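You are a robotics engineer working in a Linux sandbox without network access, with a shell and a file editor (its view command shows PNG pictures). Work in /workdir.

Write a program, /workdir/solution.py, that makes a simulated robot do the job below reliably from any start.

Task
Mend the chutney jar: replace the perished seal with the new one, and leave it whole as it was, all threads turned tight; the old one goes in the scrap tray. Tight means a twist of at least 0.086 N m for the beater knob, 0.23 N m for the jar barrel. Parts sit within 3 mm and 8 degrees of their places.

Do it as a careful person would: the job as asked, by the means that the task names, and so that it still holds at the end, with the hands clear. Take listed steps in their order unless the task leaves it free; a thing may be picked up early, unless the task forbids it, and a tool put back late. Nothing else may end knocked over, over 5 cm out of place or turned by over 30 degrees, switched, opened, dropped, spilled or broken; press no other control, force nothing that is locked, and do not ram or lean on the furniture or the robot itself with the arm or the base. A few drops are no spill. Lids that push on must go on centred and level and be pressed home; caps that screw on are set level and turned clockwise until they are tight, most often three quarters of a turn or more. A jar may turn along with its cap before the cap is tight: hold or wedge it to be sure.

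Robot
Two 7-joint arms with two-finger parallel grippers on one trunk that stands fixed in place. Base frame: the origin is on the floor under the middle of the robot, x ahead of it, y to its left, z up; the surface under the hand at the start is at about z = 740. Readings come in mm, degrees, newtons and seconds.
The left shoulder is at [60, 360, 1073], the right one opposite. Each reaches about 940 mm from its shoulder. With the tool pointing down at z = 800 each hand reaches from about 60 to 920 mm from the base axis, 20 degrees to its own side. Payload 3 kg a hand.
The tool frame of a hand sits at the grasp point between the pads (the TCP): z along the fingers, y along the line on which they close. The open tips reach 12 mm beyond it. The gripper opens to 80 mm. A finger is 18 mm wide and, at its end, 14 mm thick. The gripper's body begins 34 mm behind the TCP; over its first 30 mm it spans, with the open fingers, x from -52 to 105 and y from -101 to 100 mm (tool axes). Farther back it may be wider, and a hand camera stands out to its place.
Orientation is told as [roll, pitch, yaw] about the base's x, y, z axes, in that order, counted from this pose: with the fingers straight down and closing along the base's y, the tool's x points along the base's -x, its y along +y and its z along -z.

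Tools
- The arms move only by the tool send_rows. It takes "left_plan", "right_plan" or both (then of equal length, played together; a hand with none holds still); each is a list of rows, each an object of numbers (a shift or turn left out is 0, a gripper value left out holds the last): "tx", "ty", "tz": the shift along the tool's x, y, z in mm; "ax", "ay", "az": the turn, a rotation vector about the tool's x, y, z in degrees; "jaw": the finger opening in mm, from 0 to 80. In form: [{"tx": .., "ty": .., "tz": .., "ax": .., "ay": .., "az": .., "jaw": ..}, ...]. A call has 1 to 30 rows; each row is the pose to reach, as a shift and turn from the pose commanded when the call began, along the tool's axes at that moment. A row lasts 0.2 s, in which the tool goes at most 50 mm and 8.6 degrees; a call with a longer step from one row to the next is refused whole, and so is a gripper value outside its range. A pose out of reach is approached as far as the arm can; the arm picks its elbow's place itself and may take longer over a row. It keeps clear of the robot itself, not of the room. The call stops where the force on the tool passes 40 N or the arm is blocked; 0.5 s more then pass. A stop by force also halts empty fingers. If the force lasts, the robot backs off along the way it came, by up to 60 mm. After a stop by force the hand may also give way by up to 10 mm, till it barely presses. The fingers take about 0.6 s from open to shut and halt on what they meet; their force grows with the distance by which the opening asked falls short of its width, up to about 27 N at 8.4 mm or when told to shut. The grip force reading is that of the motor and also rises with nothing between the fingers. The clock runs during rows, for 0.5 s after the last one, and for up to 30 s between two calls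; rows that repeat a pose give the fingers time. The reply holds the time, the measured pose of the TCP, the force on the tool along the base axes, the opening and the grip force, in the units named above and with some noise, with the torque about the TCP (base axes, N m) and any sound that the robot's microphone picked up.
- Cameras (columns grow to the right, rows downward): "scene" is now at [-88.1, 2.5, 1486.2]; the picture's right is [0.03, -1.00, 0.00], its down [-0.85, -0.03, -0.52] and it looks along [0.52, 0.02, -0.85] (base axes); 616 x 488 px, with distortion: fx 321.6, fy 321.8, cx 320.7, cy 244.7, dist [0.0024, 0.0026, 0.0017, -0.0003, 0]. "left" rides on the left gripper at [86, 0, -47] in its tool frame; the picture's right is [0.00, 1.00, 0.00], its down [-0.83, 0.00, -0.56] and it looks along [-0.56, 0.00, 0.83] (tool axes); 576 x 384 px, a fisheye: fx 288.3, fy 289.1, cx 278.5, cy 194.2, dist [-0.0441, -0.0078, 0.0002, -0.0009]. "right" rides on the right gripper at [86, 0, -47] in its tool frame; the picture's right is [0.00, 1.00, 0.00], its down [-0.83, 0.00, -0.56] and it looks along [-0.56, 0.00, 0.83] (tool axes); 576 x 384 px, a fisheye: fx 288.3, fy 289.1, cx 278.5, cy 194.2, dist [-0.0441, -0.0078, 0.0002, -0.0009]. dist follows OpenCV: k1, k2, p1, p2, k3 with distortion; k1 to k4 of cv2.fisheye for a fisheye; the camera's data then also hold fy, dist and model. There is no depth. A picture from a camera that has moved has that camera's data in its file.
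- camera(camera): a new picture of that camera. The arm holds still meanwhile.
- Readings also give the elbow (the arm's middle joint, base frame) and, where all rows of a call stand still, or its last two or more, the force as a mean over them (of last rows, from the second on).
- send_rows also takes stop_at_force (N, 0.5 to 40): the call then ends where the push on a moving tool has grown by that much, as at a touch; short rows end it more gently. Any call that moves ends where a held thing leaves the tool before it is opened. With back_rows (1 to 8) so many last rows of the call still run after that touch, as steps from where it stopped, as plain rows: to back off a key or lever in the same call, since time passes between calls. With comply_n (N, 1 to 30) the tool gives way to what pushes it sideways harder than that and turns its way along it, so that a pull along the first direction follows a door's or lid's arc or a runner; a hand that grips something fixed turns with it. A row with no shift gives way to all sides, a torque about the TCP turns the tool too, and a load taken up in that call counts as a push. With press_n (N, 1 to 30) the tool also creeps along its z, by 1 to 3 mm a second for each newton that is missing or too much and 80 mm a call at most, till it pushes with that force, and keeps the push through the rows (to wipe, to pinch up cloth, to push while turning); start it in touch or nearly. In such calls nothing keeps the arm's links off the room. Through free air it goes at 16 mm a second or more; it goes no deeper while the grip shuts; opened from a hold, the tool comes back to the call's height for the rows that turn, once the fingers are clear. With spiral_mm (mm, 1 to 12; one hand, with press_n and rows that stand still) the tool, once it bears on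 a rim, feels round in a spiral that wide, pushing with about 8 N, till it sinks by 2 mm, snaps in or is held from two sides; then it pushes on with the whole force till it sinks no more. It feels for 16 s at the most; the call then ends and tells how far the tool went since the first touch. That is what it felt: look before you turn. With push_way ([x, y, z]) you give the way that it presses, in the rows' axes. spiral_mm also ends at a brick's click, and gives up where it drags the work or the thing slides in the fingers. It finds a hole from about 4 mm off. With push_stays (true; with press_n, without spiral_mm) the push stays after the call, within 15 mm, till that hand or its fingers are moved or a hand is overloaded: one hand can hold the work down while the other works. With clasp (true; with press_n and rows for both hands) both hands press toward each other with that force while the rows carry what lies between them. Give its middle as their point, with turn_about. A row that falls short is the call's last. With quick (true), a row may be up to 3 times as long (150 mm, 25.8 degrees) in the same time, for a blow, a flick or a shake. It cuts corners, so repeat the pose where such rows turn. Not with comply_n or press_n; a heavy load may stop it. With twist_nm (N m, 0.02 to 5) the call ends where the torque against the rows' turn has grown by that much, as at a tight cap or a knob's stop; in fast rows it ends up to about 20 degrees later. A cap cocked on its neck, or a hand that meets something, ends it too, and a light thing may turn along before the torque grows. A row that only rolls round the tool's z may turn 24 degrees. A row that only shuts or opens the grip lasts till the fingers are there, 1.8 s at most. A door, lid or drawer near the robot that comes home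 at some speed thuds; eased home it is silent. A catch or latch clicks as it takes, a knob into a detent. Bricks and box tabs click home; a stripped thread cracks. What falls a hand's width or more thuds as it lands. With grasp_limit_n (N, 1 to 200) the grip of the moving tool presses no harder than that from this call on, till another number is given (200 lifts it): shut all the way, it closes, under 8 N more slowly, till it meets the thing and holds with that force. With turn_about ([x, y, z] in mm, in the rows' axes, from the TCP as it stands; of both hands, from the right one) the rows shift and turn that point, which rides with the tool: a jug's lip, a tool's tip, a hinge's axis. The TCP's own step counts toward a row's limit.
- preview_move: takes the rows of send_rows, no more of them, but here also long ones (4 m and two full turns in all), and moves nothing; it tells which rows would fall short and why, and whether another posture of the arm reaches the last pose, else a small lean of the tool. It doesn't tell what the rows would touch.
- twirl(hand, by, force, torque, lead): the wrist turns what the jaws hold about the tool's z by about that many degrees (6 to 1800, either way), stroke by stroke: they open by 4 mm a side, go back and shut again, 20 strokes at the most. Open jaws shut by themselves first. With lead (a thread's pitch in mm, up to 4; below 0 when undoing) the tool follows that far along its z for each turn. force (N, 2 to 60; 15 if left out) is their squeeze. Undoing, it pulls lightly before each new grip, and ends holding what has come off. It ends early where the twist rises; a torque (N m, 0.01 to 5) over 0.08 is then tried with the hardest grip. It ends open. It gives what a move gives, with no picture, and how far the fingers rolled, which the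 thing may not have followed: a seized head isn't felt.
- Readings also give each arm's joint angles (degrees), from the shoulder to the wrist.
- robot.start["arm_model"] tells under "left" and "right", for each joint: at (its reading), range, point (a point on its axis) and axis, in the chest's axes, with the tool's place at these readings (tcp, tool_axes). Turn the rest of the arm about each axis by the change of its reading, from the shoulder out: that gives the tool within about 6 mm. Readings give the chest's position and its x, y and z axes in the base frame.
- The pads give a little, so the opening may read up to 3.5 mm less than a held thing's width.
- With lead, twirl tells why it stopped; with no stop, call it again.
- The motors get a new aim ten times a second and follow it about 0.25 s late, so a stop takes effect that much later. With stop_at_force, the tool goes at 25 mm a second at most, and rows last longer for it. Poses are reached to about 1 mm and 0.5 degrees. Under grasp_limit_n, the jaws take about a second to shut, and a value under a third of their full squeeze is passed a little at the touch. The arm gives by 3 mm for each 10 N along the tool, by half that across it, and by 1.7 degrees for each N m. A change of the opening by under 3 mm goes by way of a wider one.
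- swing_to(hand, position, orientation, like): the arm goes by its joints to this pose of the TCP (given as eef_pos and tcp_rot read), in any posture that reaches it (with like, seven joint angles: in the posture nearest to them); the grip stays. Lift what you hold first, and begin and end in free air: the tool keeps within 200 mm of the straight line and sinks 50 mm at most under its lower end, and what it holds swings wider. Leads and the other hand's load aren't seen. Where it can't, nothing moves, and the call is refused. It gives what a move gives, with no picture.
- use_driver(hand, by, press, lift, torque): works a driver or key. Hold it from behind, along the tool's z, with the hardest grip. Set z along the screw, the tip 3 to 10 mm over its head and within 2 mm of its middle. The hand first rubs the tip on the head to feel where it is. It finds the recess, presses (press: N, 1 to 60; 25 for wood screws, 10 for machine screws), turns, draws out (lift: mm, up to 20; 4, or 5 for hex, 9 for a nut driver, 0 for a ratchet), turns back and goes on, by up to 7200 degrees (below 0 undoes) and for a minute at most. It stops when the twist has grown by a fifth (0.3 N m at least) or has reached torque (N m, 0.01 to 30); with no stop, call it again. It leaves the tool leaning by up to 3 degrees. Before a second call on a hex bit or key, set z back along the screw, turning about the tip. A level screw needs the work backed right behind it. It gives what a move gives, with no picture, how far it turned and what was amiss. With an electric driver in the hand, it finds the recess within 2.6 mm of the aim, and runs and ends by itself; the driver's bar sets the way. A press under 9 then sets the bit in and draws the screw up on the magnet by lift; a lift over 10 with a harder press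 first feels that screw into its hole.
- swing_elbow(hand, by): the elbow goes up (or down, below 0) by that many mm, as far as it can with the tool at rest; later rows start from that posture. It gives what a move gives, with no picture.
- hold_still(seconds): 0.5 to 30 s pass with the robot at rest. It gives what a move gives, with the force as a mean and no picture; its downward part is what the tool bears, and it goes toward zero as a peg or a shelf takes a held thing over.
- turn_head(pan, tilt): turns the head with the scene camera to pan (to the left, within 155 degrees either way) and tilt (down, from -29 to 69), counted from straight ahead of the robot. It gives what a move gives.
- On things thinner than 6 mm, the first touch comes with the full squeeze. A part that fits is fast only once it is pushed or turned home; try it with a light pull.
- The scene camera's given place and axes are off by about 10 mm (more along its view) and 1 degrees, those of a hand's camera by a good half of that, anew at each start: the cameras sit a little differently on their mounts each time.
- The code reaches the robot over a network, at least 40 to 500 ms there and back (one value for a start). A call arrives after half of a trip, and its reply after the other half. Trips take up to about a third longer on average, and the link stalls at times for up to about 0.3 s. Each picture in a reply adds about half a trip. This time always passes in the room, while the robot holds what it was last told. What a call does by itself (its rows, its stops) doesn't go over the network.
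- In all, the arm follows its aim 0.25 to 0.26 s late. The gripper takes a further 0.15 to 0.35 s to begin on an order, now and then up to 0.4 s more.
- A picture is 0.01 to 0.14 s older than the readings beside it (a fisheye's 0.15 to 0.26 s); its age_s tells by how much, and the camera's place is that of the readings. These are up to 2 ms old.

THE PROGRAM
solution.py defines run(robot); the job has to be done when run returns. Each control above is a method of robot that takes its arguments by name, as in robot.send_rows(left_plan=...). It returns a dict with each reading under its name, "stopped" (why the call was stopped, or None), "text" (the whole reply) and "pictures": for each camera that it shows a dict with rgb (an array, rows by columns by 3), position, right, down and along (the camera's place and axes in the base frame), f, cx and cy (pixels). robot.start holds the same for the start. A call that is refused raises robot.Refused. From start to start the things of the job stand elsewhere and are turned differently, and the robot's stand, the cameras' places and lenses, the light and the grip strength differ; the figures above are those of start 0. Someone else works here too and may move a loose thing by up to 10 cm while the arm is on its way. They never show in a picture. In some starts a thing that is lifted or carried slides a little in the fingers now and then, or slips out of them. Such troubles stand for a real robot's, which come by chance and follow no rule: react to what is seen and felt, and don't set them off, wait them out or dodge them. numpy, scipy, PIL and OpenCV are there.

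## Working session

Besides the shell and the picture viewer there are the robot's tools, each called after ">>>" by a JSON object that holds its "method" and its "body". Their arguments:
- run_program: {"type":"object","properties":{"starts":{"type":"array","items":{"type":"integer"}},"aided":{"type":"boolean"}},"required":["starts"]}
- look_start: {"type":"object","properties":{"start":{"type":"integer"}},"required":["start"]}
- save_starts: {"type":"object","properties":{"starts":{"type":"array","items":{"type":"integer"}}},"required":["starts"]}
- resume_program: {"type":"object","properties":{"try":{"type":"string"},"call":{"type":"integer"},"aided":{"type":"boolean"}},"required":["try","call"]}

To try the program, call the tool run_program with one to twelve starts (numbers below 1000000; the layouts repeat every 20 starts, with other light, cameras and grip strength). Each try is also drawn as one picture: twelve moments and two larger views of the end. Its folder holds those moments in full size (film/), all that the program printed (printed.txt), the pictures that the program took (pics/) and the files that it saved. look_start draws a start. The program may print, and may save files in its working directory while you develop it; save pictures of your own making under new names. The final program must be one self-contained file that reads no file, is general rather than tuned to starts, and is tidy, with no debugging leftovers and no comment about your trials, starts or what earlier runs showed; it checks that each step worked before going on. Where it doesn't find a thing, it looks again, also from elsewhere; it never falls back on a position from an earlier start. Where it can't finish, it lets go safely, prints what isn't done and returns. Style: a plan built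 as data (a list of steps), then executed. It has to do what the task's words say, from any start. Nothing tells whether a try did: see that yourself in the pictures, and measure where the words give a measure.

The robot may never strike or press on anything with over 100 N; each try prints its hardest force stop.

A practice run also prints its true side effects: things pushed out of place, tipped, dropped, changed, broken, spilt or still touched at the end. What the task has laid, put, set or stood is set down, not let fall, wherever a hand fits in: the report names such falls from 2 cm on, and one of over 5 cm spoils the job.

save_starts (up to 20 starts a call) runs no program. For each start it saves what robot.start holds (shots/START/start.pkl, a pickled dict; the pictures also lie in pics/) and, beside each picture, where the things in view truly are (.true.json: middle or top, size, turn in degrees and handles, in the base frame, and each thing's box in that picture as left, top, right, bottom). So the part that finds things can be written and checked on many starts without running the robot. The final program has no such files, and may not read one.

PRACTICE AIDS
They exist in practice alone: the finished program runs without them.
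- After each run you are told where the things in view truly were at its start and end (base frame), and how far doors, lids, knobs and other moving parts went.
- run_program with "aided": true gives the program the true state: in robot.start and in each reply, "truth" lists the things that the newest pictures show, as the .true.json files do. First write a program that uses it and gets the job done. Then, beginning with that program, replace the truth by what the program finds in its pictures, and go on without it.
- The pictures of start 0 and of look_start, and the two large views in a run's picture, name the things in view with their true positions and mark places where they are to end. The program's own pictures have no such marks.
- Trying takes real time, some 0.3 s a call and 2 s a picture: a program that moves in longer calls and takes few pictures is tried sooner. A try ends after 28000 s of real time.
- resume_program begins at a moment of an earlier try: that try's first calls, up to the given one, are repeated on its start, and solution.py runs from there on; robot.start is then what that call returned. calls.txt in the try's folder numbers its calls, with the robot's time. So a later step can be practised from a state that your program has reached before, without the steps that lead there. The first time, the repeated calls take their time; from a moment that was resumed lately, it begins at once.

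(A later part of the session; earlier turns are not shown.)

View /workdir/tmp/park.png

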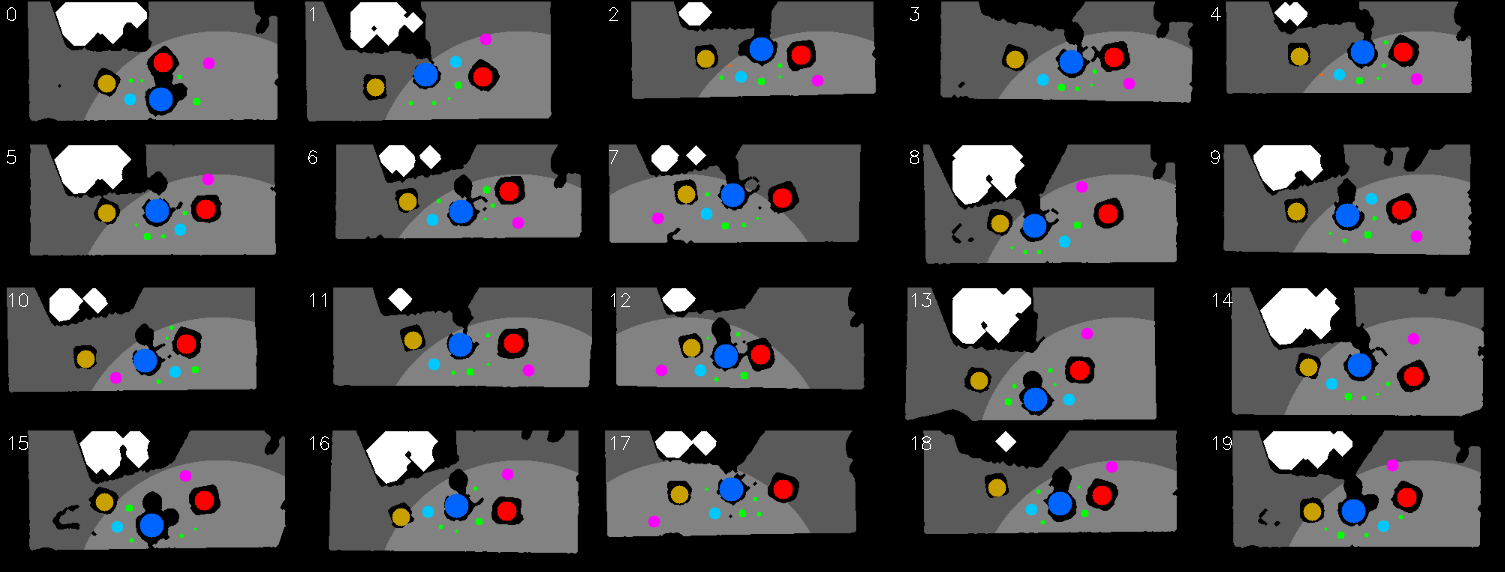

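```bash
cd /workdir && wc -l dev/sol.py && sed -n 1,420p dev/sol.py
```

```text
999 dev/sol.py
"""Mend the chutney jar: take it apart, change the seal and build it up again.

Lengths are in mm, angles in degrees, forces in N and twists in N m, all in the base frame.
The job itself is PLAN, at the end of this file.
"""
import re
from collections import namedtuple

import cv2
import numpy as np
from scipy import ndimage
from scipy.optimize import least_squares, minimize
from scipy.spatial.transform import Rotation

# ---------------------------------------------------------------- the things

TABLE = 740.0
TRAY_FLOOR, TRAY_RIM = 744.0, 762.0
SPARE_SEAT = 756.0      # underside of the new seal on its peg
HOLDER_PLATE, HOLDER_RIM = 754.0, 768.0
FOOT_RING, FOOT_TOP = 778.4, 787.0
SPINDLE_STEP = 816.0    # where its thread ends and the thicker shaft begins
REACH = 775.0           # from the shoulder, with the fingers pointing down
FINGER_TIP = 12.0       # beyond the grasp point
STROKE = 250.0          # of the wrist

# An arc that shows in pictures of a round thing.  Its ends are counted from the side that faces
# the camera; the sign tells whether the colour channel rises (+1) or falls (-1) outward.
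Edge = namedtuple("Edge", "radius height first last channel sign")
CHANNELS = {"blue": (-0.5, -0.5, 1), "warm": (1, 0, -1), "red": (1, -1, 0), "light": (0.33, 0.33, 0.33)}


def washer(radius, height, far, near):
    return Edge(radius, height, 90, 270, *far), Edge(radius, 0, -80, 80, *near), Edge(3.27, height, 0, 350, "light", 1)


LID_RING = Edge(29.1, 12.4, -135, 135, "blue", 1)
LID_SHAPE = LID_RING, Edge(35.2, 10.1, -135, 135, "blue", -1)
BARREL_SHAPE = Edge(34.0, 88, 0, 355, "light", -1), Edge(32.3, 88, 0, 355, "light", 1)
NEAR_RIM_SHAPE = Edge(34.0, 88, -95, 95, "light", -1), Edge(32.3, 88, -95, 95, "light", 1)
KNOB_SHAPE = (Edge(10.1, 16.2, 90, 270, "light", 1), Edge(8.3, 0.5, -45, 45, "light", 1),
              Edge(11, 7.2, 55, 90, "light", 1), Edge(11, 7.2, -90, -55, "light", 1))
BEATER_SHAPE = Edge(8.7, 8, 0, 355, "light", -1), Edge(3.27, 8, 0, 350, "light", 1)
BRASS_SHAPE = washer(11.2, 6, ("warm", -1), ("warm", -1))
NYLON_SHAPE = Edge(13.3, 6, 0, 355, "light", -1), Edge(3.27, 6, 0, 350, "light", 1)
NEW_SHAPE = washer(9.5, 9, ("red", -1), ("red", -1))
OLD_SHAPE = washer(9.5, 9, ("warm", -1), ("light", 1))
SCRAPPED_SHAPE = washer(9.5, 9, ("red", 1), ("red", 1))
FOOT_SHAPE = (Edge(30.0, 1.6, -75, 75, "blue", 1),
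              Edge(29.7, 8, 85, 125, "blue", 1), Edge(29.7, 8, -125, -85, "blue", 1),
              Edge(35.5, -1, 60, 115, "blue", -1), Edge(35.5, -1, -115, -60, "blue", -1))

# lead: mm a turn; strokes: to come off; snug: the twist that ends the running down;
# tight: the twist aimed for, in steps of creep degrees; enough: the least that is accepted.
Thread = namedtuple("Thread", "lead strokes snug tight creep enough")

# Heights of the underside: seat in the whole jar, rest when only set on, rim when it has missed its way in.
# grip: height of the grasp point over the underside; width: the opening that a good hold reads;
# tint: the logarithms of red over green and of green over blue, relative to the table.
Part = namedtuple("Part", "name seat rest rim height radius grip width shape tint thread", defaults=[None, None])
GREY = 0.1, 0.0
LID = Part("lid", 859, 860.5, 866, 39, 35, 33, 20.8, LID_SHAPE)
BARREL = Part("barrel", 778, 784, 788, 88, 34, 72, 67.2, BARREL_SHAPE, None, Thread(4, 3, 0.17, 0.38, 2, 0.30))
KNOB = Part("knob", 817, 822.8, 827, 18, 11, 19, 21.8, KNOB_SHAPE, GREY, Thread(1, 10, 0.09, 0.14, 4, 0.12))
BEATER = Part("beater", 809, 809, 827, 12, 20, 13, 21.3, BEATER_SHAPE, GREY)
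BRASS = Part("thrust washer", 803, 803, 827, 6, 12, 13, 22.3, BRASS_SHAPE, (0.31, 0.93))
NYLON = Part("nylon washer", 797, 797, 827, 6, 14, 13, 26.5, NYLON_SHAPE, GREY)
OLD = Part("perished seal", 788, 788, 827, 9, 10, 13, 18.7, OLD_SHAPE, GREY)
NEW = Part("new seal", 788, 788, 827, 9, 10, 13, 18.7, NEW_SHAPE, (0.81, 0.62))


class Trouble(Exception):
    """A step did not work out."""


def require(condition, complaint):
    if not condition:
        raise Trouble(complaint)


def apart(a, b):
    return np.linalg.norm(np.asarray(a)[..., :2] - np.asarray(b)[..., :2], axis=-1)


def heading(angle):
    return np.stack([np.cos(np.radians(angle)), np.sin(np.radians(angle))], -1)


def square(centre, span, step):
    ticks = np.arange(-span, span + step / 2, step)
    return np.stack(np.meshgrid(ticks, ticks, indexing="ij"), -1) + np.asarray(centre)[:2]


def nudges(*radii):
    """Small shifts to all sides, ring by ring."""
    return [radius * heading(angle + 30 * ring) for ring, radius in enumerate(radii) for angle in (0, 180, 60, 240, 120, 300)]


def at_height(xy, z):
    xy = np.asarray(xy)[..., :2]
    return np.concatenate([xy, np.full(xy.shape[:-1] + (1,), float(z))], -1)


# ---------------------------------------------------------------- seeing

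class View:
    """A picture, in colours relative to the table around a place; mount corrects the camera's pose."""

    def __init__(self, picture, around, mount=np.zeros(6)):
        self.picture, self.mount, self.gradients = picture, mount, {}
        self.axes = np.array([picture["right"], picture["down"], picture["along"]], float)
        self.rgb = picture["rgb"].astype(np.float32)
        table = self.flat(square(around, 150, 10), TABLE)
        self.rgb /= np.median(table[table.max(-1) > 8], 0)

    @property
    def eye(self):
        return self.picture["position"] + self.mount[:3] @ self.axes

    def pixel(self, place):
        return np.linalg.norm(self.eye - place) / self.picture["f"]

    def local(self, points, mount):
        turn = Rotation.from_rotvec(mount[3:], degrees=True).as_matrix()
        return ((points - self.picture["position"]) @ self.axes.T - mount[:3]) @ turn

    def project(self, points):
        x, y, z = np.moveaxis(self.local(points, self.mount), -1, 0)
        lens, k = self.picture, self.picture["dist"]
        if lens.get("model") == "fisheye":
            off = np.hypot(x, y) + 1e-9
            angle = np.arctan2(off, z)
            scale = angle * np.polyval([*k[3::-1], 1], angle ** 2) / off
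            u, v, seen = x * scale, y * scale, angle < 1.0
        else:
            x, y = x / np.maximum(z, 1), y / np.maximum(z, 1)
            off = x * x + y * y
            scale = np.polyval([k[4], k[1], k[0], 1], off)
            u = x * scale + 2 * k[2] * x * y + k[3] * (off + 2 * x * x)
            v = y * scale + 2 * k[3] * x * y + k[2] * (off + 2 * y * y)
            seen = off < 3
        pixels = np.stack([lens["f"] * u + lens["cx"], lens["fy"] * v + lens["cy"]], -1)
        return np.where(seen[..., None], pixels, -99)

    def flat(self, grid, z):
        """The colours at a level grid of points."""
        return cv2.remap(self.rgb, self.project(at_height(grid, z)).astype(np.float32), None, cv2.INTER_LINEAR)

    def tones(self, grid, z):
        """The logarithms of red, green and blue there."""
        return np.moveaxis(np.log((self.flat(grid, z) + 0.06) / 1.06), -1, 0)

    def slopes(self, channel, blur):
        if (channel, blur) not in self.gradients:
            plane = cv2.GaussianBlur(self.rgb @ np.float32(CHANNELS[channel]), (0, 0), blur)
            shade = cv2.GaussianBlur(self.rgb.mean(-1), (0, 0), 12).clip(0.3, 1.5)
            self.gradients[channel, blur] = [g * 2.5 * np.hypot(blur, 1) / shade for g in np.gradient(plane)]
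        return self.gradients[channel, blur]

    def votes(self, edge, centres, blur, spacing, soft):
        """How well the picture follows an edge, point by point, for each of the centres."""
        angles = np.linspace(edge.first, edge.last, max(3, int((edge.last - edge.first) / spacing)))
        angles = angles + np.degrees(np.arctan2(*(self.eye - centres).T[1::-1]))[:, None]
        pixels = self.project(centres[:, None] + at_height(edge.radius * heading(angles), edge.height))
        along = np.gradient(pixels, axis=1)
        along /= np.linalg.norm(along, axis=-1, keepdims=True) + 1e-9
        down, right = (ndimage.map_coordinates(g, pixels.T[::-1], order=1).T for g in self.slopes(edge.channel, blur))
        return edge.sign * (down * along[..., 0] - right * along[..., 1]) / (np.hypot(down, right) + soft)

    def match(self, shape, centres, blur=0.8, spacing=6, soft=0.15):
        return np.hstack([self.votes(edge, centres, blur, spacing, soft) for edge in shape]).mean(1)

    def refine(self, shape, place, free=2):
        """The best fit nearby and its score; with free=3 the height is fitted too."""
        def shifted(shift):
            return (place + np.r_[shift, np.zeros(3 - free)])[None]

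        simplex = np.vstack([np.zeros(free), np.eye(free) * self.pixel(place)])
        fit = minimize(lambda shift: -self.match(shape, shifted(shift), spacing=3, soft=0.5)[0], simplex[0],
                       method="Nelder-Mead", options=dict(initial_simplex=simplex, xatol=0.02, fatol=1e-4))
        return shifted(fit.x)[0], self.match(shape, shifted(fit.x))[0]

    def tinted(self, place, height, tint):
        r, g, b = np.median(self.tones(place[:2] + 6.2 * heading([range(0, 360, 15)]), place[2] + height), (1, 2))
        return apart((r - g, g - b), tint) < 0.35

    def search(self, shape, guess, span, likely=lambda place: True):
        """The best fit among the likely places at the height of the guess, and its score."""
        centres = at_height(square(guess, span, 2 * self.pixel(guess)), guess[2])
        score = self.match(shape, centres.reshape(-1, 3), blur=1.5, spacing=20).reshape(centres.shape[:2])
        peaks = score == ndimage.maximum_filter(score, 9)
        best = centres[peaks][np.argsort(-score[peaks])[:1 + span // 20]]
        hits = [self.refine(shape, place) for place in best if likely(place)]
        return max(hits, key=lambda hit: hit[1], default=(guess, 0))


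def trusted(hit, shape, span):
    """The place of a fit, or None.  A weak fit counts only after a wide search; large shapes are harder to mistake."""
    place, score = hit
    return place if score > (0.6 if span < 20 else 0.36 if shape[0].radius > 20 else 0.55) else None


MAP_STEP = 4
MAP = square((620, 0), 800, MAP_STEP)[105:-105]


def map_table(view):
    """From the scene camera: masks of the bare table and of the upright leaflet."""
    tones = ndimage.gaussian_filter(view.tones(MAP, TABLE), (0, 1, 1))
    light = tones.mean(0)
    tint = np.linalg.norm(tones - light, axis=0)
    slope = np.sqrt(sum(g ** 2 for g in np.gradient(tones, axis=(1, 2))).mean(0))
    plain = ndimage.binary_opening((slope < 0.035) & (tint < 0.1) & (light > -0.9) & (light < 0.5), iterations=2)
    patches, _ = ndimage.label(plain)
    middle = plain & (abs(MAP[..., 0] - 680) < 120) & (abs(MAP[..., 1]) < 420)
    table = ndimage.binary_closing(np.isin(patches, np.flatnonzero(np.bincount(patches[middle]) > 150)), iterations=2)
    require(table.any(), "the table is not in view")
    white = (light > 0.4) & (tint < 0.25) & (MAP[..., 0] > 550) & (abs(MAP[..., 1]) < 540)
    return table, ndimage.binary_opening(ndimage.binary_closing(white, iterations=3), iterations=13)


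def map_things(view, table):
    """From the scene camera: the rough places of the jar, the tray and the spares board, None where unseen."""
    def blue(z, radius=0, angles=(0,)):
        rings = [view.tones(MAP + radius * heading(angle), z) for angle in angles]
        return np.mean([(b - (r + g) / 2).clip(0, 0.5) / 0.5 for r, g, b in rings], 0)

    def peak(score, least):
        score = ndimage.gaussian_filter(score * inside, 1)
        return MAP.reshape(-1, 2)[score.argmax()] if score.max() > least else None

    outline = cv2.convexHull(np.argwhere(table)[:, ::-1].astype(np.int32))
    inside = cv2.fillConvexPoly(np.zeros(table.shape, np.uint8), outline, 1)
    around = range(0, 360, 30)
    jar = (blue(890) + 2 * blue(869, 32, around) + blue(778, 35, (140, 160, 180, 200, 220))) / 4 - blue(869, 55, around)
    r, g, b = view.tones(MAP, 754)
    red = (r - g > 0.7) & (g - b < 0.2)
    tan = (r - g > 0.15) & (g - b > 0.2) & (g > -0.9)
    return peak(jar, 0.55), *(peak(ndimage.gaussian_filter(mask * 1.0, 8), 0.45) for mask in (red, tan))


def spot_tray(view, guess, span):
    """The middle of the red tray, and how well its size fits."""
    grid = square(guess, span + 90, 2)
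    r, g, b = view.tones(grid, TRAY_RIM)
    patches, count = ndimage.label(ndimage.binary_closing((r - g > 0.6) & (g - b < 0.3), iterations=2))
    if not count:
        return guess, 0
    middle, sides, _ = cv2.minAreaRect(grid[patches == 1 + np.bincount(patches.ravel())[1:].argmax()].astype(np.float32))
    return at_height(middle, guess[2]), 1 - abs(np.sort(sides) - (90, 110)).max() / 50


def beater_angle(view, place):
    """The direction of the beater's four arms, from 0 to 90."""
    rays = place[:2] + np.arange(11, 19, 0.5)[:, None, None] * heading(np.arange(360))
    light = ndimage.gaussian_filter1d(view.tones(rays, place[2] + 4).mean(0), 2, mode="wrap")
    across = abs(np.roll(light, 1, 1) - np.roll(light, -1, 1)).mean(0)
    return np.log(ndimage.gaussian_filter1d(across, 8, mode="wrap") + 1e-4).reshape(4, 90).sum(0).argmax()


def sight_lid(view, guess, span):
    """The lid as an uncalibrated camera sees it: the distance is searched too."""
    ray = (guess - view.eye) / (guess - view.eye)[2]
    return max((view.search(LID_SHAPE, guess + ray * rise, span) for rise in range(-28, 29, 4)), key=lambda hit: hit[1])


def fit_mount(views, lid):
    """How a hand camera sits, from views of the lid on the jar.  Gives the mount, the lid's place and the misfit."""
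    def misfit(x):
        terms = [x[:6] / (5, 5, 12, 0.8, 0.8, 0.8)]
        for view, seen in zip(views, rings):
            error = view.local(at_height(x[6:], LID.seat) + up, x[:6]) - seen
            ray, far = seen / np.linalg.norm(seen), np.linalg.norm(seen) / 130
            terms += [(error - (error @ ray) * ray) / (0.1 * far), [(error @ ray) / (0.5 * far ** 2)]]
        return np.concatenate(terms)

    up = np.array([0, 0, LID_RING.height])
    places, mount = [sight_lid(view, lid, 35)[0] for view in views], np.zeros(6)
    for _ in range(2):
        rings = [view.local(view.refine([LID_RING], place, 3)[0] + up, mount) for view, place in zip(views, places)]
        fit = least_squares(misfit, np.r_[mount, lid[:2]])
        mount, lid = fit.x[:6], at_height(fit.x[6:], LID.seat)
        places = [lid] * len(views)
        for view in views:
            view.mount = mount
    return mount, lid, fit.cost


# ---------------------------------------------------------------- moving

UPRIGHT = [0, 0, 0, 120, 0, 60, 0]          # joint angles with the elbow up
SIDEWAYS = [-15, 55, 42, 110, 105, 45, 10]  # the left arm's, with the fingers level


def tool_axes(pose):
    return Rotation.from_euler("xyz", pose[3:], degrees=True).as_matrix() * [-1, 1, -1]


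def opening(part):
    return min(80, 2 * part.radius + 14) if part is not LID else 44


class Arm:
    """One arm.  Poses are x, y, z, roll, pitch, yaw; rows count from the commanded one, which aim tracks."""

    def __init__(self, robot, hand, home):
        self.robot, self.hand, self.reply = robot, hand, robot.start
        self.side = 1 if hand == "left" else -1
        self.shoulder = np.array([60.0, 360.0 * self.side])
        self.home = np.array([*home, 1080.0, 0, 0, 0])
        self.mount, self.holds, self.lost = np.zeros(6), None, None
        self.off_centre = 0.0   # of the hold, across the line on which the fingers close
        self.aim = np.r_[self.read("eef_pos"), self.read("tcp_rot")]

    def read(self, name):
        return np.array(self.reply[f"{self.hand}_{name}"], float)

    @property
    def pose(self):
        pose = np.r_[self.read("eef_pos"), self.read("tcp_rot")]
        pose[5] += 360 * round((self.aim[5] - pose[5]) / 360)
        return pose

    @property
    def width(self):
        return float(self.read("gripper_width"))

    @property
    def sideways(self):
        return abs(self.aim[4]) > 20

    @property
    def mid_yaw(self):
        """The yaw at which the last joint is in the middle of its range."""
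        return self.aim[5] - self.side * (45 + self.read("joint angles")[6])

    def span(self, xy):
        return apart(xy, self.shoulder)

    def reaches(self, xy):
        return self.span(xy) <= REACH

    def within_reach(self, xy):
        return self.shoulder + (xy[:2] - self.shoulder) * min(1, REACH / self.span(xy))

    def line(self, goal, count, hold=0, jaw=None, **options):
        """Move straight to a pose in so many rows; tells whether it got there."""
        start = self.aim
        poses = [start + (goal - start) * min(i / count, 1) for i in range(1, count + hold + 1)]
        for first in range(0, len(poses), 30):
            chunk, axes, rows = poses[first:first + 30], tool_axes(self.aim), []
            for pose in chunk:
                turn = Rotation.from_matrix(axes.T @ tool_axes(pose)).as_rotvec(degrees=True)
                row = dict(zip(("tx", "ty", "tz", "ax", "ay", "az"), map(float, [*(pose - self.aim)[:3] @ axes, *turn])))
                rows.append(row if jaw is None else {**row, "jaw": float(jaw)})
            self.reply = self.robot.send_rows(**{f"{self.hand}_plan": rows}, **options)
            self.aim, stopped = chunk[-1], self.reply["stopped"] or ""
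            short = bool(stopped) or "out of reach" in self.reply["text"]
            if row := re.search(r"row (\d+)", stopped):
                self.aim = chunk[min(int(row[1]), len(chunk)) - 1]
            if "row's line" in stopped:
                way = (goal - start) / (np.linalg.norm(goal - start) + 1e-9)
                self.aim = start + way * (way @ (self.pose - start))
            elif short:
                self.aim = self.pose
            if self.holds and self.width < self.holds.width / 2:
                self.lost, self.holds = self.holds, None
                raise Trouble(f"the {self.lost.name} slipped out of the {self.hand} hand")
            if short:
                return False
        return True

    def go(self, xy=None, z=None, yaw=None, step=40, turn=24, **options):
        """Move by so many mm and degrees a row at most; a yaw also points the fingers straight down."""
        goal = self.aim.copy()
        if xy is not None:
            goal[:2] = xy[:2]
        if z is not None:
            goal[2] = z
        if yaw is not None:
            goal[3:] = 0, 0, yaw
        way, angle = np.linalg.norm((goal - self.aim).reshape(2, 3), axis=1)
        count = int(np.ceil(max(1, way / step, angle / (turn if angle > 30 else min(turn, 8)))))
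        if angle > 8 * count:
            options["quick"] = True
        return self.line(goal, count, **options) or abs(self.pose - goal).max() < 1.5

    def move(self, *where, **options):
        if not self.go(*where, **options):
            raise Trouble(f"the {self.hand} hand did not get through: {self.reply['stopped'] or 'out of reach'}")

    def settle(self, xy, z, **options):
        """Ease into a place, then take out what the readings show to be off."""
        goal = np.r_[xy[:2], z, 0, 0, self.aim[5]]
        if abs(goal - self.aim).max() > 0.1:
            self.move(xy, z, goal[5], step=1.5, **options)
        for _ in range(3):
            miss = self.pose - goal
            if abs(miss / (1, 1, 2, 1.5, 1.5, 4)).max() < 0.45:
                break
            self.aim = goal + 0.7 * miss
            self.line(goal, 1, hold=1)

    def touch(self, lowest, force=2.5, step=1):
        """Lower the hand until something bears it; gives the height reached."""
        self.go(z=lowest, step=step, stop_at_force=force)
        return self.pose[2]

    def jaw(self, width):
        if width:
            self.holds = None
        self.line(self.aim, 1, jaw=width)
        return self.width

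    def borne(self):
        """The weight that hangs on the hand."""
        self.line(self.aim, 5)
        return -self.read("mean force")[2]

    def swing(self, pose, like):
```

```bash
cd /workdir && sed -n 421,800p dev/sol.py
```

```text
        self.reply = self.robot.swing_to(hand=self.hand, position=pose[:3].tolist(), orientation=pose[3:].tolist(), like=like)
        self.aim = pose.copy()
        if self.reply["stopped"]:
            self.aim = self.pose
            raise Trouble(f"the {self.hand} arm did not get through: {self.reply['stopped']}")

    def withdraw(self):
        if abs(self.aim - self.home).max() < 5:
            return
        if self.sideways:
            self.go(self.aim[:3] - 80 * tool_axes(self.aim)[:, 2], self.aim[2] + 10, step=20)
            self.go(z=self.aim[2] + 70)
        elif self.aim[2] < 980:
            self.go(z=980)
        self.swing(self.home, UPRIGHT)

    def look(self):
        return View(self.robot.camera(camera=self.hand)["pictures"][self.hand], self.aim, self.mount)


# ---------------------------------------------------------------- the job

class Job:
    """What is known of the bench, and the steps of the plan.  A step that failed can be run again."""

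    def __init__(self, robot):
        self.robot = robot
        self.left, self.right = Arm(robot, "left", (380, 560)), Arm(robot, "right", (420, -330))
        self.arms = [self.right, self.left]     # the first does the work at the jar
        self.table = self.leaflet = self.jar = self.tray = self.board = self.beater_yaw = None
        self.loose = {}                         # the parts that lie about, with the middles of their undersides
        self.on_jar = {part: part.seat for part in (LID, BARREL, KNOB, BEATER, BRASS, NYLON, OLD)}
        self.shunned = []                       # places on the table that a hand did not get to
        self.setbacks = 0                       # in the present step

    # ---- getting about

    def use(self, arm):
        for other in self.arms:
            if other is not arm:
                other.withdraw()
        return arm

    def share_work(self, reach):
        """Hand the work at the jar to the other arm if the jar is farther than that and the other is nearer."""
        if self.arms[0].span(self.jar) > max(reach, self.arms[1].span(self.jar)):
            self.arms.reverse()

    def level(self, arm):
        """The height at which the hand and its load pass over everything."""
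        top = max([835] + [part.rest + part.height for part in self.on_jar if part in (LID, BARREL)])
        return top + 12 + (arm.holds.grip if arm.holds else FINGER_TIP)

    def travel(self, arm, xy, yaw):
        if apart(arm.aim, xy) > 12 or abs(arm.aim[5] - yaw) > 15:
            if arm.aim[2] < self.level(arm) - 1:
                arm.move(z=self.level(arm), step=25)
            if abs(arm.aim[5]) > 70:    # a wound-up wrist pushes the elbow outward
                arm.move(yaw=0)
            arm.move(xy, min(arm.aim[2], 940), yaw, step=25 if arm.holds else 40)

    def obstacles(self, but):
        """Upright cylinders: middle, radius and top."""
        things = [(self.jar, 64, HOLDER_PLATE), (self.jar, 48, HOLDER_RIM), (self.jar, 34, FOOT_TOP),
                  (self.jar, 20 if BEATER in self.on_jar else 10, 835), (self.tray, 60, TRAY_RIM), (self.board, 55, 762)]
        things += [(self.jar, 35, self.on_jar[BARREL] + BARREL.height)] if BARREL in self.on_jar else []
        things += [(place, part.radius, place[2] + part.height) for part, place in self.loose.items() if part is not but]
        return things + [(point, 10, 1000) for point in MAP[self.leaflet & ~ndimage.binary_erosion(self.leaflet)][::3]]

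    def free_yaw(self, arm, part, place, yaws=None):
        """A yaw at which the fingers and the gripper's body clear what stands around a place."""
        def room(yaw):
            gaps = [15]
            for middle, radius, top in self.obstacles(part):
                x, y = heading([yaw, yaw + 90]) @ (middle[:2] - place[:2])
                if top > z + 28:
                    gaps.append(np.hypot(max(abs(x + 26.5) - 78.5, 0), max(abs(y) - 101, 0)) - radius)
                elif top > z - FINGER_TIP and apart(middle, place) > radius:
                    gaps.append(np.hypot(max(abs(x) - 9, 0), max(abs(y) - opening(part) / 2 - 18, 0)) - radius)
            return min(gaps)

        z = place[2] + part.grip
        rooms = {yaw: room(yaw) for yaw in yaws or -arm.side * np.array([0, 30, -25, 60, 90, -60, 120, -90, 150, 180])}
        best = [yaw for yaw in rooms if rooms[yaw] > max(rooms.values()) - 4]
        return best[self.setbacks // 2 * 3 % len(best)]

    def free_spot(self, part, arms):
        """A place on the bare table for a part: near the jar, with room for the hand and nothing under the way there."""
        def gap(mask):
            return ndimage.distance_transform_edt(~mask) * MAP_STEP if mask.any() else np.full(mask.shape, 999.0)

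        def from_path(place):
            way = MAP - self.jar
            share = (way @ (place[:2] - self.jar) / (apart(way, (0, 0)) ** 2 + 1)).clip(0, 1)
            return apart(self.jar + share[..., None] * way, place)

        tall = part is BARREL
        # Each want is a map of distances, the least of them that will do and the one that is wished for.
        wants = [(gap(~self.table), part.radius + 20, part.radius + 45), (gap(self.leaflet), 120, 170),
                 (gap(~ndimage.binary_fill_holes(self.table)), part.radius + 30, 100),
                 (apart(MAP, self.jar), 180 if tall else 120 + part.radius, 320 if tall else 0)]
        for place in (self.tray, self.board):
            wants += [(apart(MAP, place), 160 if tall else 90 + part.radius, 200 if tall else 0),
                      (from_path(place), 0, 60 + part.radius)]
        wants += [(apart(MAP, place), 70, 0) for place in self.shunned]
        for other, place in self.loose.items():
            least = 160 if BARREL in (part, other) else 35 + part.radius + other.radius
            wants += [(apart(MAP, place), least, 200 if BARREL in (part, other) else least + 20),
                      (from_path(place), 0, 10 + part.radius + other.radius)]
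        for arm in arms:
            idle = self.left if arm is self.right else self.right
            wants += [(REACH - arm.span(MAP), 10, 75), (arm.span(MAP), 330, 400), (apart(MAP, idle.home), 260, 320)]
            wants += [(idle.span(MAP), 0, REACH + 100)] if tall else []
            outward = arm.side * MAP[..., 1]    # the right elbow needs room from the wall at the bench's end
            wants.append((outward[self.table].max() - outward, 290 if arm is self.right else 100, 340))
        cost = apart(MAP, self.jar) + sum(np.where(room < least, 1e6, 0) + 3 * (wanted - room).clip(0)
                                          for room, least, wanted in wants)
        require(cost.min() < 1e6, f"there is no room for the {part.name}")
        return at_height(MAP.reshape(-1, 2)[cost.argmin()], TABLE)

    # ---- finding things

    def find(self, arm, name, spot, guess, stance):
        """Look from over a thing until it is seen to stay put; gives its place and the last view.

        spot(view, guess, span) gives a place or None; stance(guess) gives the hand's height and yaw.
        A place beyond this arm's reach is given at once.
        """
        for _ in range(8):
            height, yaw = stance(guess)
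            self.travel(arm, arm.within_reach(guess), yaw)
            arm.move(arm.within_reach(guess), height, step=15, hold=2)
            view = arm.look()
            place = spot(view, guess, 8)
            if place is None:
                place = spot(view, guess, 110)
            if place is None:
                place = self.look_around(arm, name, spot, guess)
            elif np.linalg.norm(place - guess) < 2.5 or arm.span(place) > REACH + 25:
                return place, view
            guess = place
        raise Trouble(f"the {name} does not stay put")

    def look_around(self, arm, name, spot, guess):
        """Search from higher up and from several sides."""
        for shift, yaw in ((0, 0), (0, 90), (0, 160), *((120 * heading(angle), 0) for angle in (90, 180, 270, 0))):
            xy = arm.within_reach(guess[:2] + shift)
            if self.leaflet.any() and apart(MAP[self.leaflet], xy).min() < 110:
                continue
            arm.move(z=max(self.level(arm), 890))
            if arm.go(xy, yaw=-arm.side * yaw, hold=2, jaw=None if arm.holds else 80):
                place = spot(arm.look(), at_height(xy, guess[2]), 130)
                if place is not None:
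                    return place
        raise Trouble(f"the {name} is nowhere to be seen")

    def find_jar(self, arm, yaw=0):
        """Measure the jar's axis on what is uppermost; gives the view."""
        if LID in self.on_jar:
            shape, base, height = LID_SHAPE, self.on_jar[LID], 935
        elif BARREL in self.on_jar:
            shape, base, height = NEAR_RIM_SHAPE if arm.holds else BARREL_SHAPE, self.on_jar[BARREL], 925
        else:
            shape, base, height = FOOT_SHAPE, FOOT_RING, self.level(arm) + (50 if arm.holds is BARREL else 5)
        place, view = self.find(arm, "jar", lambda view, guess, span: trusted(view.search(shape, guess, span), shape, span),
                                at_height(self.jar, base), lambda _: (height, yaw))
        self.jar = place[:2]
        return view

    def find_part(self, arm, part):
        """Measure a loose part's place; where it has gone, search all that it could lie on.  Gives the view."""
        def search(view, guess, span):
            def likely(place):
                return apart(taken, place).min() > 10 and (tint is None or view.tinted(place, shape[0].height, tint))

            shape, tint = (SCRAPPED_SHAPE, None) if (part, guess[2]) == (OLD, TRAY_FLOOR) else (part.shape, part.tint)
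            return view.search(shape, guess, span, likely)

        def spot(view, guess, span):
            hits = [search(view, guess, span)]
            if span > 20:
                hits += [search(view, at_height(middle, z), radius) for middle, radius, z in [(guess, span, TABLE), *ledges]
                         if z != guess[2] and apart(middle, guess) < span + radius]
            return trusted(max(hits, key=lambda hit: hit[1]), part.shape, span)

        def stance(guess):
            heights = [top + 18 if apart(middle, guess) < radius + 60 else top - 30
                       for middle, radius, top in self.obstacles(part) if top < 900 and apart(middle, guess) < radius + 150]
            return max(heights + [guess[2] + part.height + 55]), self.free_yaw(arm, part, guess)

        taken = [self.jar] + [place[:2] for other, place in self.loose.items() if other is not part]
        ledges = [(self.tray, 60, TRAY_FLOOR), (self.board, 60, SPARE_SEAT), (self.jar, 65, HOLDER_PLATE), (self.jar, 35, FOOT_TOP)]
        self.loose[part], view = self.find(arm, part.name, spot, self.loose[part], stance)
        if (part, self.loose[part][2]) == (NEW, SPARE_SEAT):
            self.board = self.loose[part][:2]
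        return view

    def find_tray(self, arm):
        def spot(view, guess, span):
            place, score = spot_tray(view, guess, span)
            if score > 0.7:
                return guess if apart(place, guess) < 5 else place

        self.tray, _ = self.find(arm, "scrap tray", spot, self.tray, lambda _: (875, 0))

    # ---- handling parts

    def grasp(self, arm, part, place, yaw=None):
        """Close on a part whose underside is at a place; tells whether the fingers are on it."""
        self.travel(arm, place, arm.aim[5] if yaw is None else yaw)
        if abs(arm.width - opening(part)) > 3:
            arm.jaw(opening(part))
        if apart(arm.aim, place) > 3 or yaw is not None:
            arm.move(place, yaw=yaw)
        if not arm.go(place, place[2] + part.grip + 4, step=5, stop_at_force=5):
            return False
        arm.settle(place, place[2] + part.grip, stop_at_force=5)
        arm.jaw(0)
        arm.off_centre = (arm.pose[:2] - place[:2]) @ heading(arm.aim[5])
        return abs(arm.width - part.width) < 2

    def grasp_on_jar(self, arm, part, yaw=None):
        return self.grasp(arm, part, at_height(self.jar, self.on_jar[part]), self.beater_yaw if part is BEATER else yaw)

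    def raise_off_jar(self, arm, part):
        arm.holds = part
        self.on_jar.pop(part, None)
        arm.move(z=max(arm.aim[2] + 4, part.rim + part.grip + 4), step=4, stop_at_force=8)

    def set_down(self, arm, place):
        part = arm.holds
        self.travel(arm, place, self.free_yaw(arm, part, place))
        rest = place[2] + part.grip
        arm.move(place, rest + 11, step=5, stop_at_force=5)
        if arm.touch(rest - 6) > rest + 2:
            arm.touch(rest - 6)
        require(arm.pose[2] > rest - 5, f"nothing bears the {part.name}")
        self.loose[part] = at_height(arm.pose, place[2])
        arm.jaw(opening(part))
        arm.move(z=place[2] + part.height + 30, step=15)

    def park(self, arm, users=()):
        self.shunned.append(self.free_spot(arm.holds, {arm, *users}))
        self.set_down(arm, self.shunned[-1])
        self.shunned.pop()

    def fetch(self, part, goal, users):
        """Pick a loose part up, if need be handing it over by way of the table; gives the arm that holds it."""
        users = [arm for arm in users if arm.reaches(goal)] or [min(users, key=lambda arm: arm.span(goal))]
        for _ in range(5):
            nearest = min(self.arms, key=lambda arm: arm.span(self.loose[part]))
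            arm = self.use(next((arm for arm in users if arm.reaches(self.loose[part])), nearest))
            view, place = self.find_part(arm, part), self.loose[part]
            if not arm.reaches(place) and arm is not min(self.arms, key=lambda arm: arm.span(place)):
                continue
            yaw = self.free_yaw(arm, part, place, self.between_arms(arm, view, place)) if part is BEATER else None
            require(self.grasp(arm, part, place, yaw), f"the fingers missed the {part.name}")
            arm.holds = part
            del self.loose[part]
            arm.move(z=arm.aim[2] + 12, step=4, stop_at_force=8)
            if arm in users:
                return arm
            self.park(arm, users[:1])
        raise Trouble(f"the {part.name} is out of reach")

    @staticmethod
    def between_arms(arm, view, place):
        """The yaws that put the fingers between the beater's arms."""
        yaw = (arm.side * (beater_angle(view, place) + 45) + 60) % 90 - 60
        return [arm.side * yaw, arm.side * (yaw - 90)]

    def offer(self, arm, part):
        """Feel a held part into its place on the jar, trying around the axis where it lands on the rim."""
        above, inside = part.rim + part.grip + 2.5, part.rim + part.grip - 2.4
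        centre = self.jar + arm.off_centre * heading(arm.aim[5])
        arm.move(centre, above + 12, step=6, stop_at_force=4)
        for shift in [0, *nudges(0.9, 1.8)]:
            arm.settle(centre + shift, above, stop_at_force=3)
            if arm.touch(inside - 2, step=0.7) < inside:
                return
            arm.move(z=above, step=2)
        raise Trouble(f"the {part.name} does not go into its place")

    def bring(self, part):
        """Set a loose part on the jar and keep hold of it; gives the arm."""
        arm = self.fetch(part, self.jar, self.arms if part is NEW else self.arms[:1])
        self.find_jar(arm, self.beater_yaw if part is BEATER else 0)
        self.offer(arm, part)
        rest, centre = part.rest + part.grip, arm.pose[:2]
        for shift in nudges(0.6, 1.1):
            if arm.pose[2] < rest + 7 or arm.touch(rest + 3, force=6, step=3) < rest + 7:
                break
            arm.go(centre + shift)
        if arm.touch(rest - 5) > rest + 1.5:
            arm.touch(rest - 5, force=6)
        require(abs(arm.pose[2] - rest) < 2.2, f"the {part.name} stops {arm.pose[2] - rest:.0f} mm off its place")
        arm.holds, self.on_jar[part] = None, min(part.rest, arm.pose[2] - part.grip) if part.thread else part.rest
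        return arm

    def take_hold(self, part):
        """Get hold of a part on the jar, bringing it there if need be; gives the arm."""
        if part not in self.on_jar:
            return self.bring(part)
        arm = self.use(self.arms[0])
        view = self.find_jar(arm)
        if part is BEATER:
            self.beater_yaw = self.between_arms(arm, view, at_height(self.jar, part.seat))[0]
        require(self.grasp_on_jar(arm, part), f"the fingers missed the {part.name}")
        return arm

    def release(self, arm, part):
        arm.jaw(opening(part))
        arm.move(z=self.level(arm), step=15)

    def regrip(self, arm, part, yaw):
        arm.jaw(opening(part))
        arm.move(self.jar, self.on_jar[part] + part.grip, yaw)
        arm.settle(self.jar, arm.aim[2])
        require(abs(arm.jaw(0) - part.width) < 2.5, f"the fingers missed the {part.name}")

    @staticmethod
    def tighten(arm, thread):
        """Turn on in small steps until the twist stands; gives the highest mean of three steps."""
        twists, best = [0, 0], 0
        while len(twists) < 16 and best < thread.tight and abs(arm.aim[5] - arm.mid_yaw) < 150:
            arm.go(yaw=arm.aim[5] - thread.creep)
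            twists.append(arm.read("wrist_torque")[2])
            best = max(best, np.mean(twists[-3:]))
            if len(twists) > 7 and best < thread.snug / 2 or twists[-1] > 1.5 * thread.tight:
                return max(best, twists[-1])
        return best

    def top_of(self, arm, part):
        """Feel how high the top of a part on the jar is."""
        top = part.seat + part.height + FINGER_TIP
        arm.move(self.jar + (part is BARREL) * 33 * heading(arm.aim[5] + 90), top + 12, jaw=0, step=8, hold=2)
        felt = arm.touch(top - 4) - FINGER_TIP
        arm.move(z=self.level(arm), step=15)
        return felt

    # ---- the steps

    def survey(self):
        """Map the bench with the scene camera."""
        self.clear_off()
        for pan in (None, 0, 20, -20):
            if pan is not None:
                self.robot.turn_head(pan=pan, tilt=48)
            view = View(self.robot.camera(camera="scene")["pictures"]["scene"], (640, 0))
            self.table, self.leaflet = map_table(view)
            jar, tray, board = map_things(view, self.table)
            if all(place is not None for place in (jar, tray, board)):
                break
        else:
            raise Trouble("the jar, the tray and the spares board are not all in view")
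        self.jar, self.tray, self.board = jar, at_height(tray, TRAY_FLOOR), board
        self.share_work(REACH - 25)

    def calibrate(self):
        """Learn from the lid how each hand's camera sits, and by how much the map is off."""
        if self.setbacks:
            self.survey()
        lid = at_height(self.jar, LID.seat)
        for arm in self.arms[::-1]:
            arm.mount = np.zeros(6)
            for yaw in (0, 60, -40):
                self.use(arm).move(arm.within_reach(lid), 1000, -arm.side * yaw, jaw=80, hold=3)
                seen, score = sight_lid(arm.look(), lid, 60 if yaw == 0 else 120)
                if score > 0.5:
                    break
            require(score > 0.5, "the jar is nowhere to be seen")
            lid, views = at_height(seen, LID.seat), []
            for z, yaw in ((1000, 0), (925, 50), (925, -40), (925, -130)):
                arm.move(arm.within_reach(lid), z, arm.side * yaw, step=20, hold=3)
                views.append(arm.look())
            arm.mount, lid, misfit = fit_mount(views, lid)
            require(misfit < 60, f"the {arm.hand} camera's views of the lid disagree")
        require(apart(lid, self.jar) < 45 or self.setbacks, "the jar is not where the map has it")
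        shift = lid[:2] - self.jar
        self.jar, self.board, self.tray[:2] = lid[:2], self.board + shift, self.tray[:2] + shift
```

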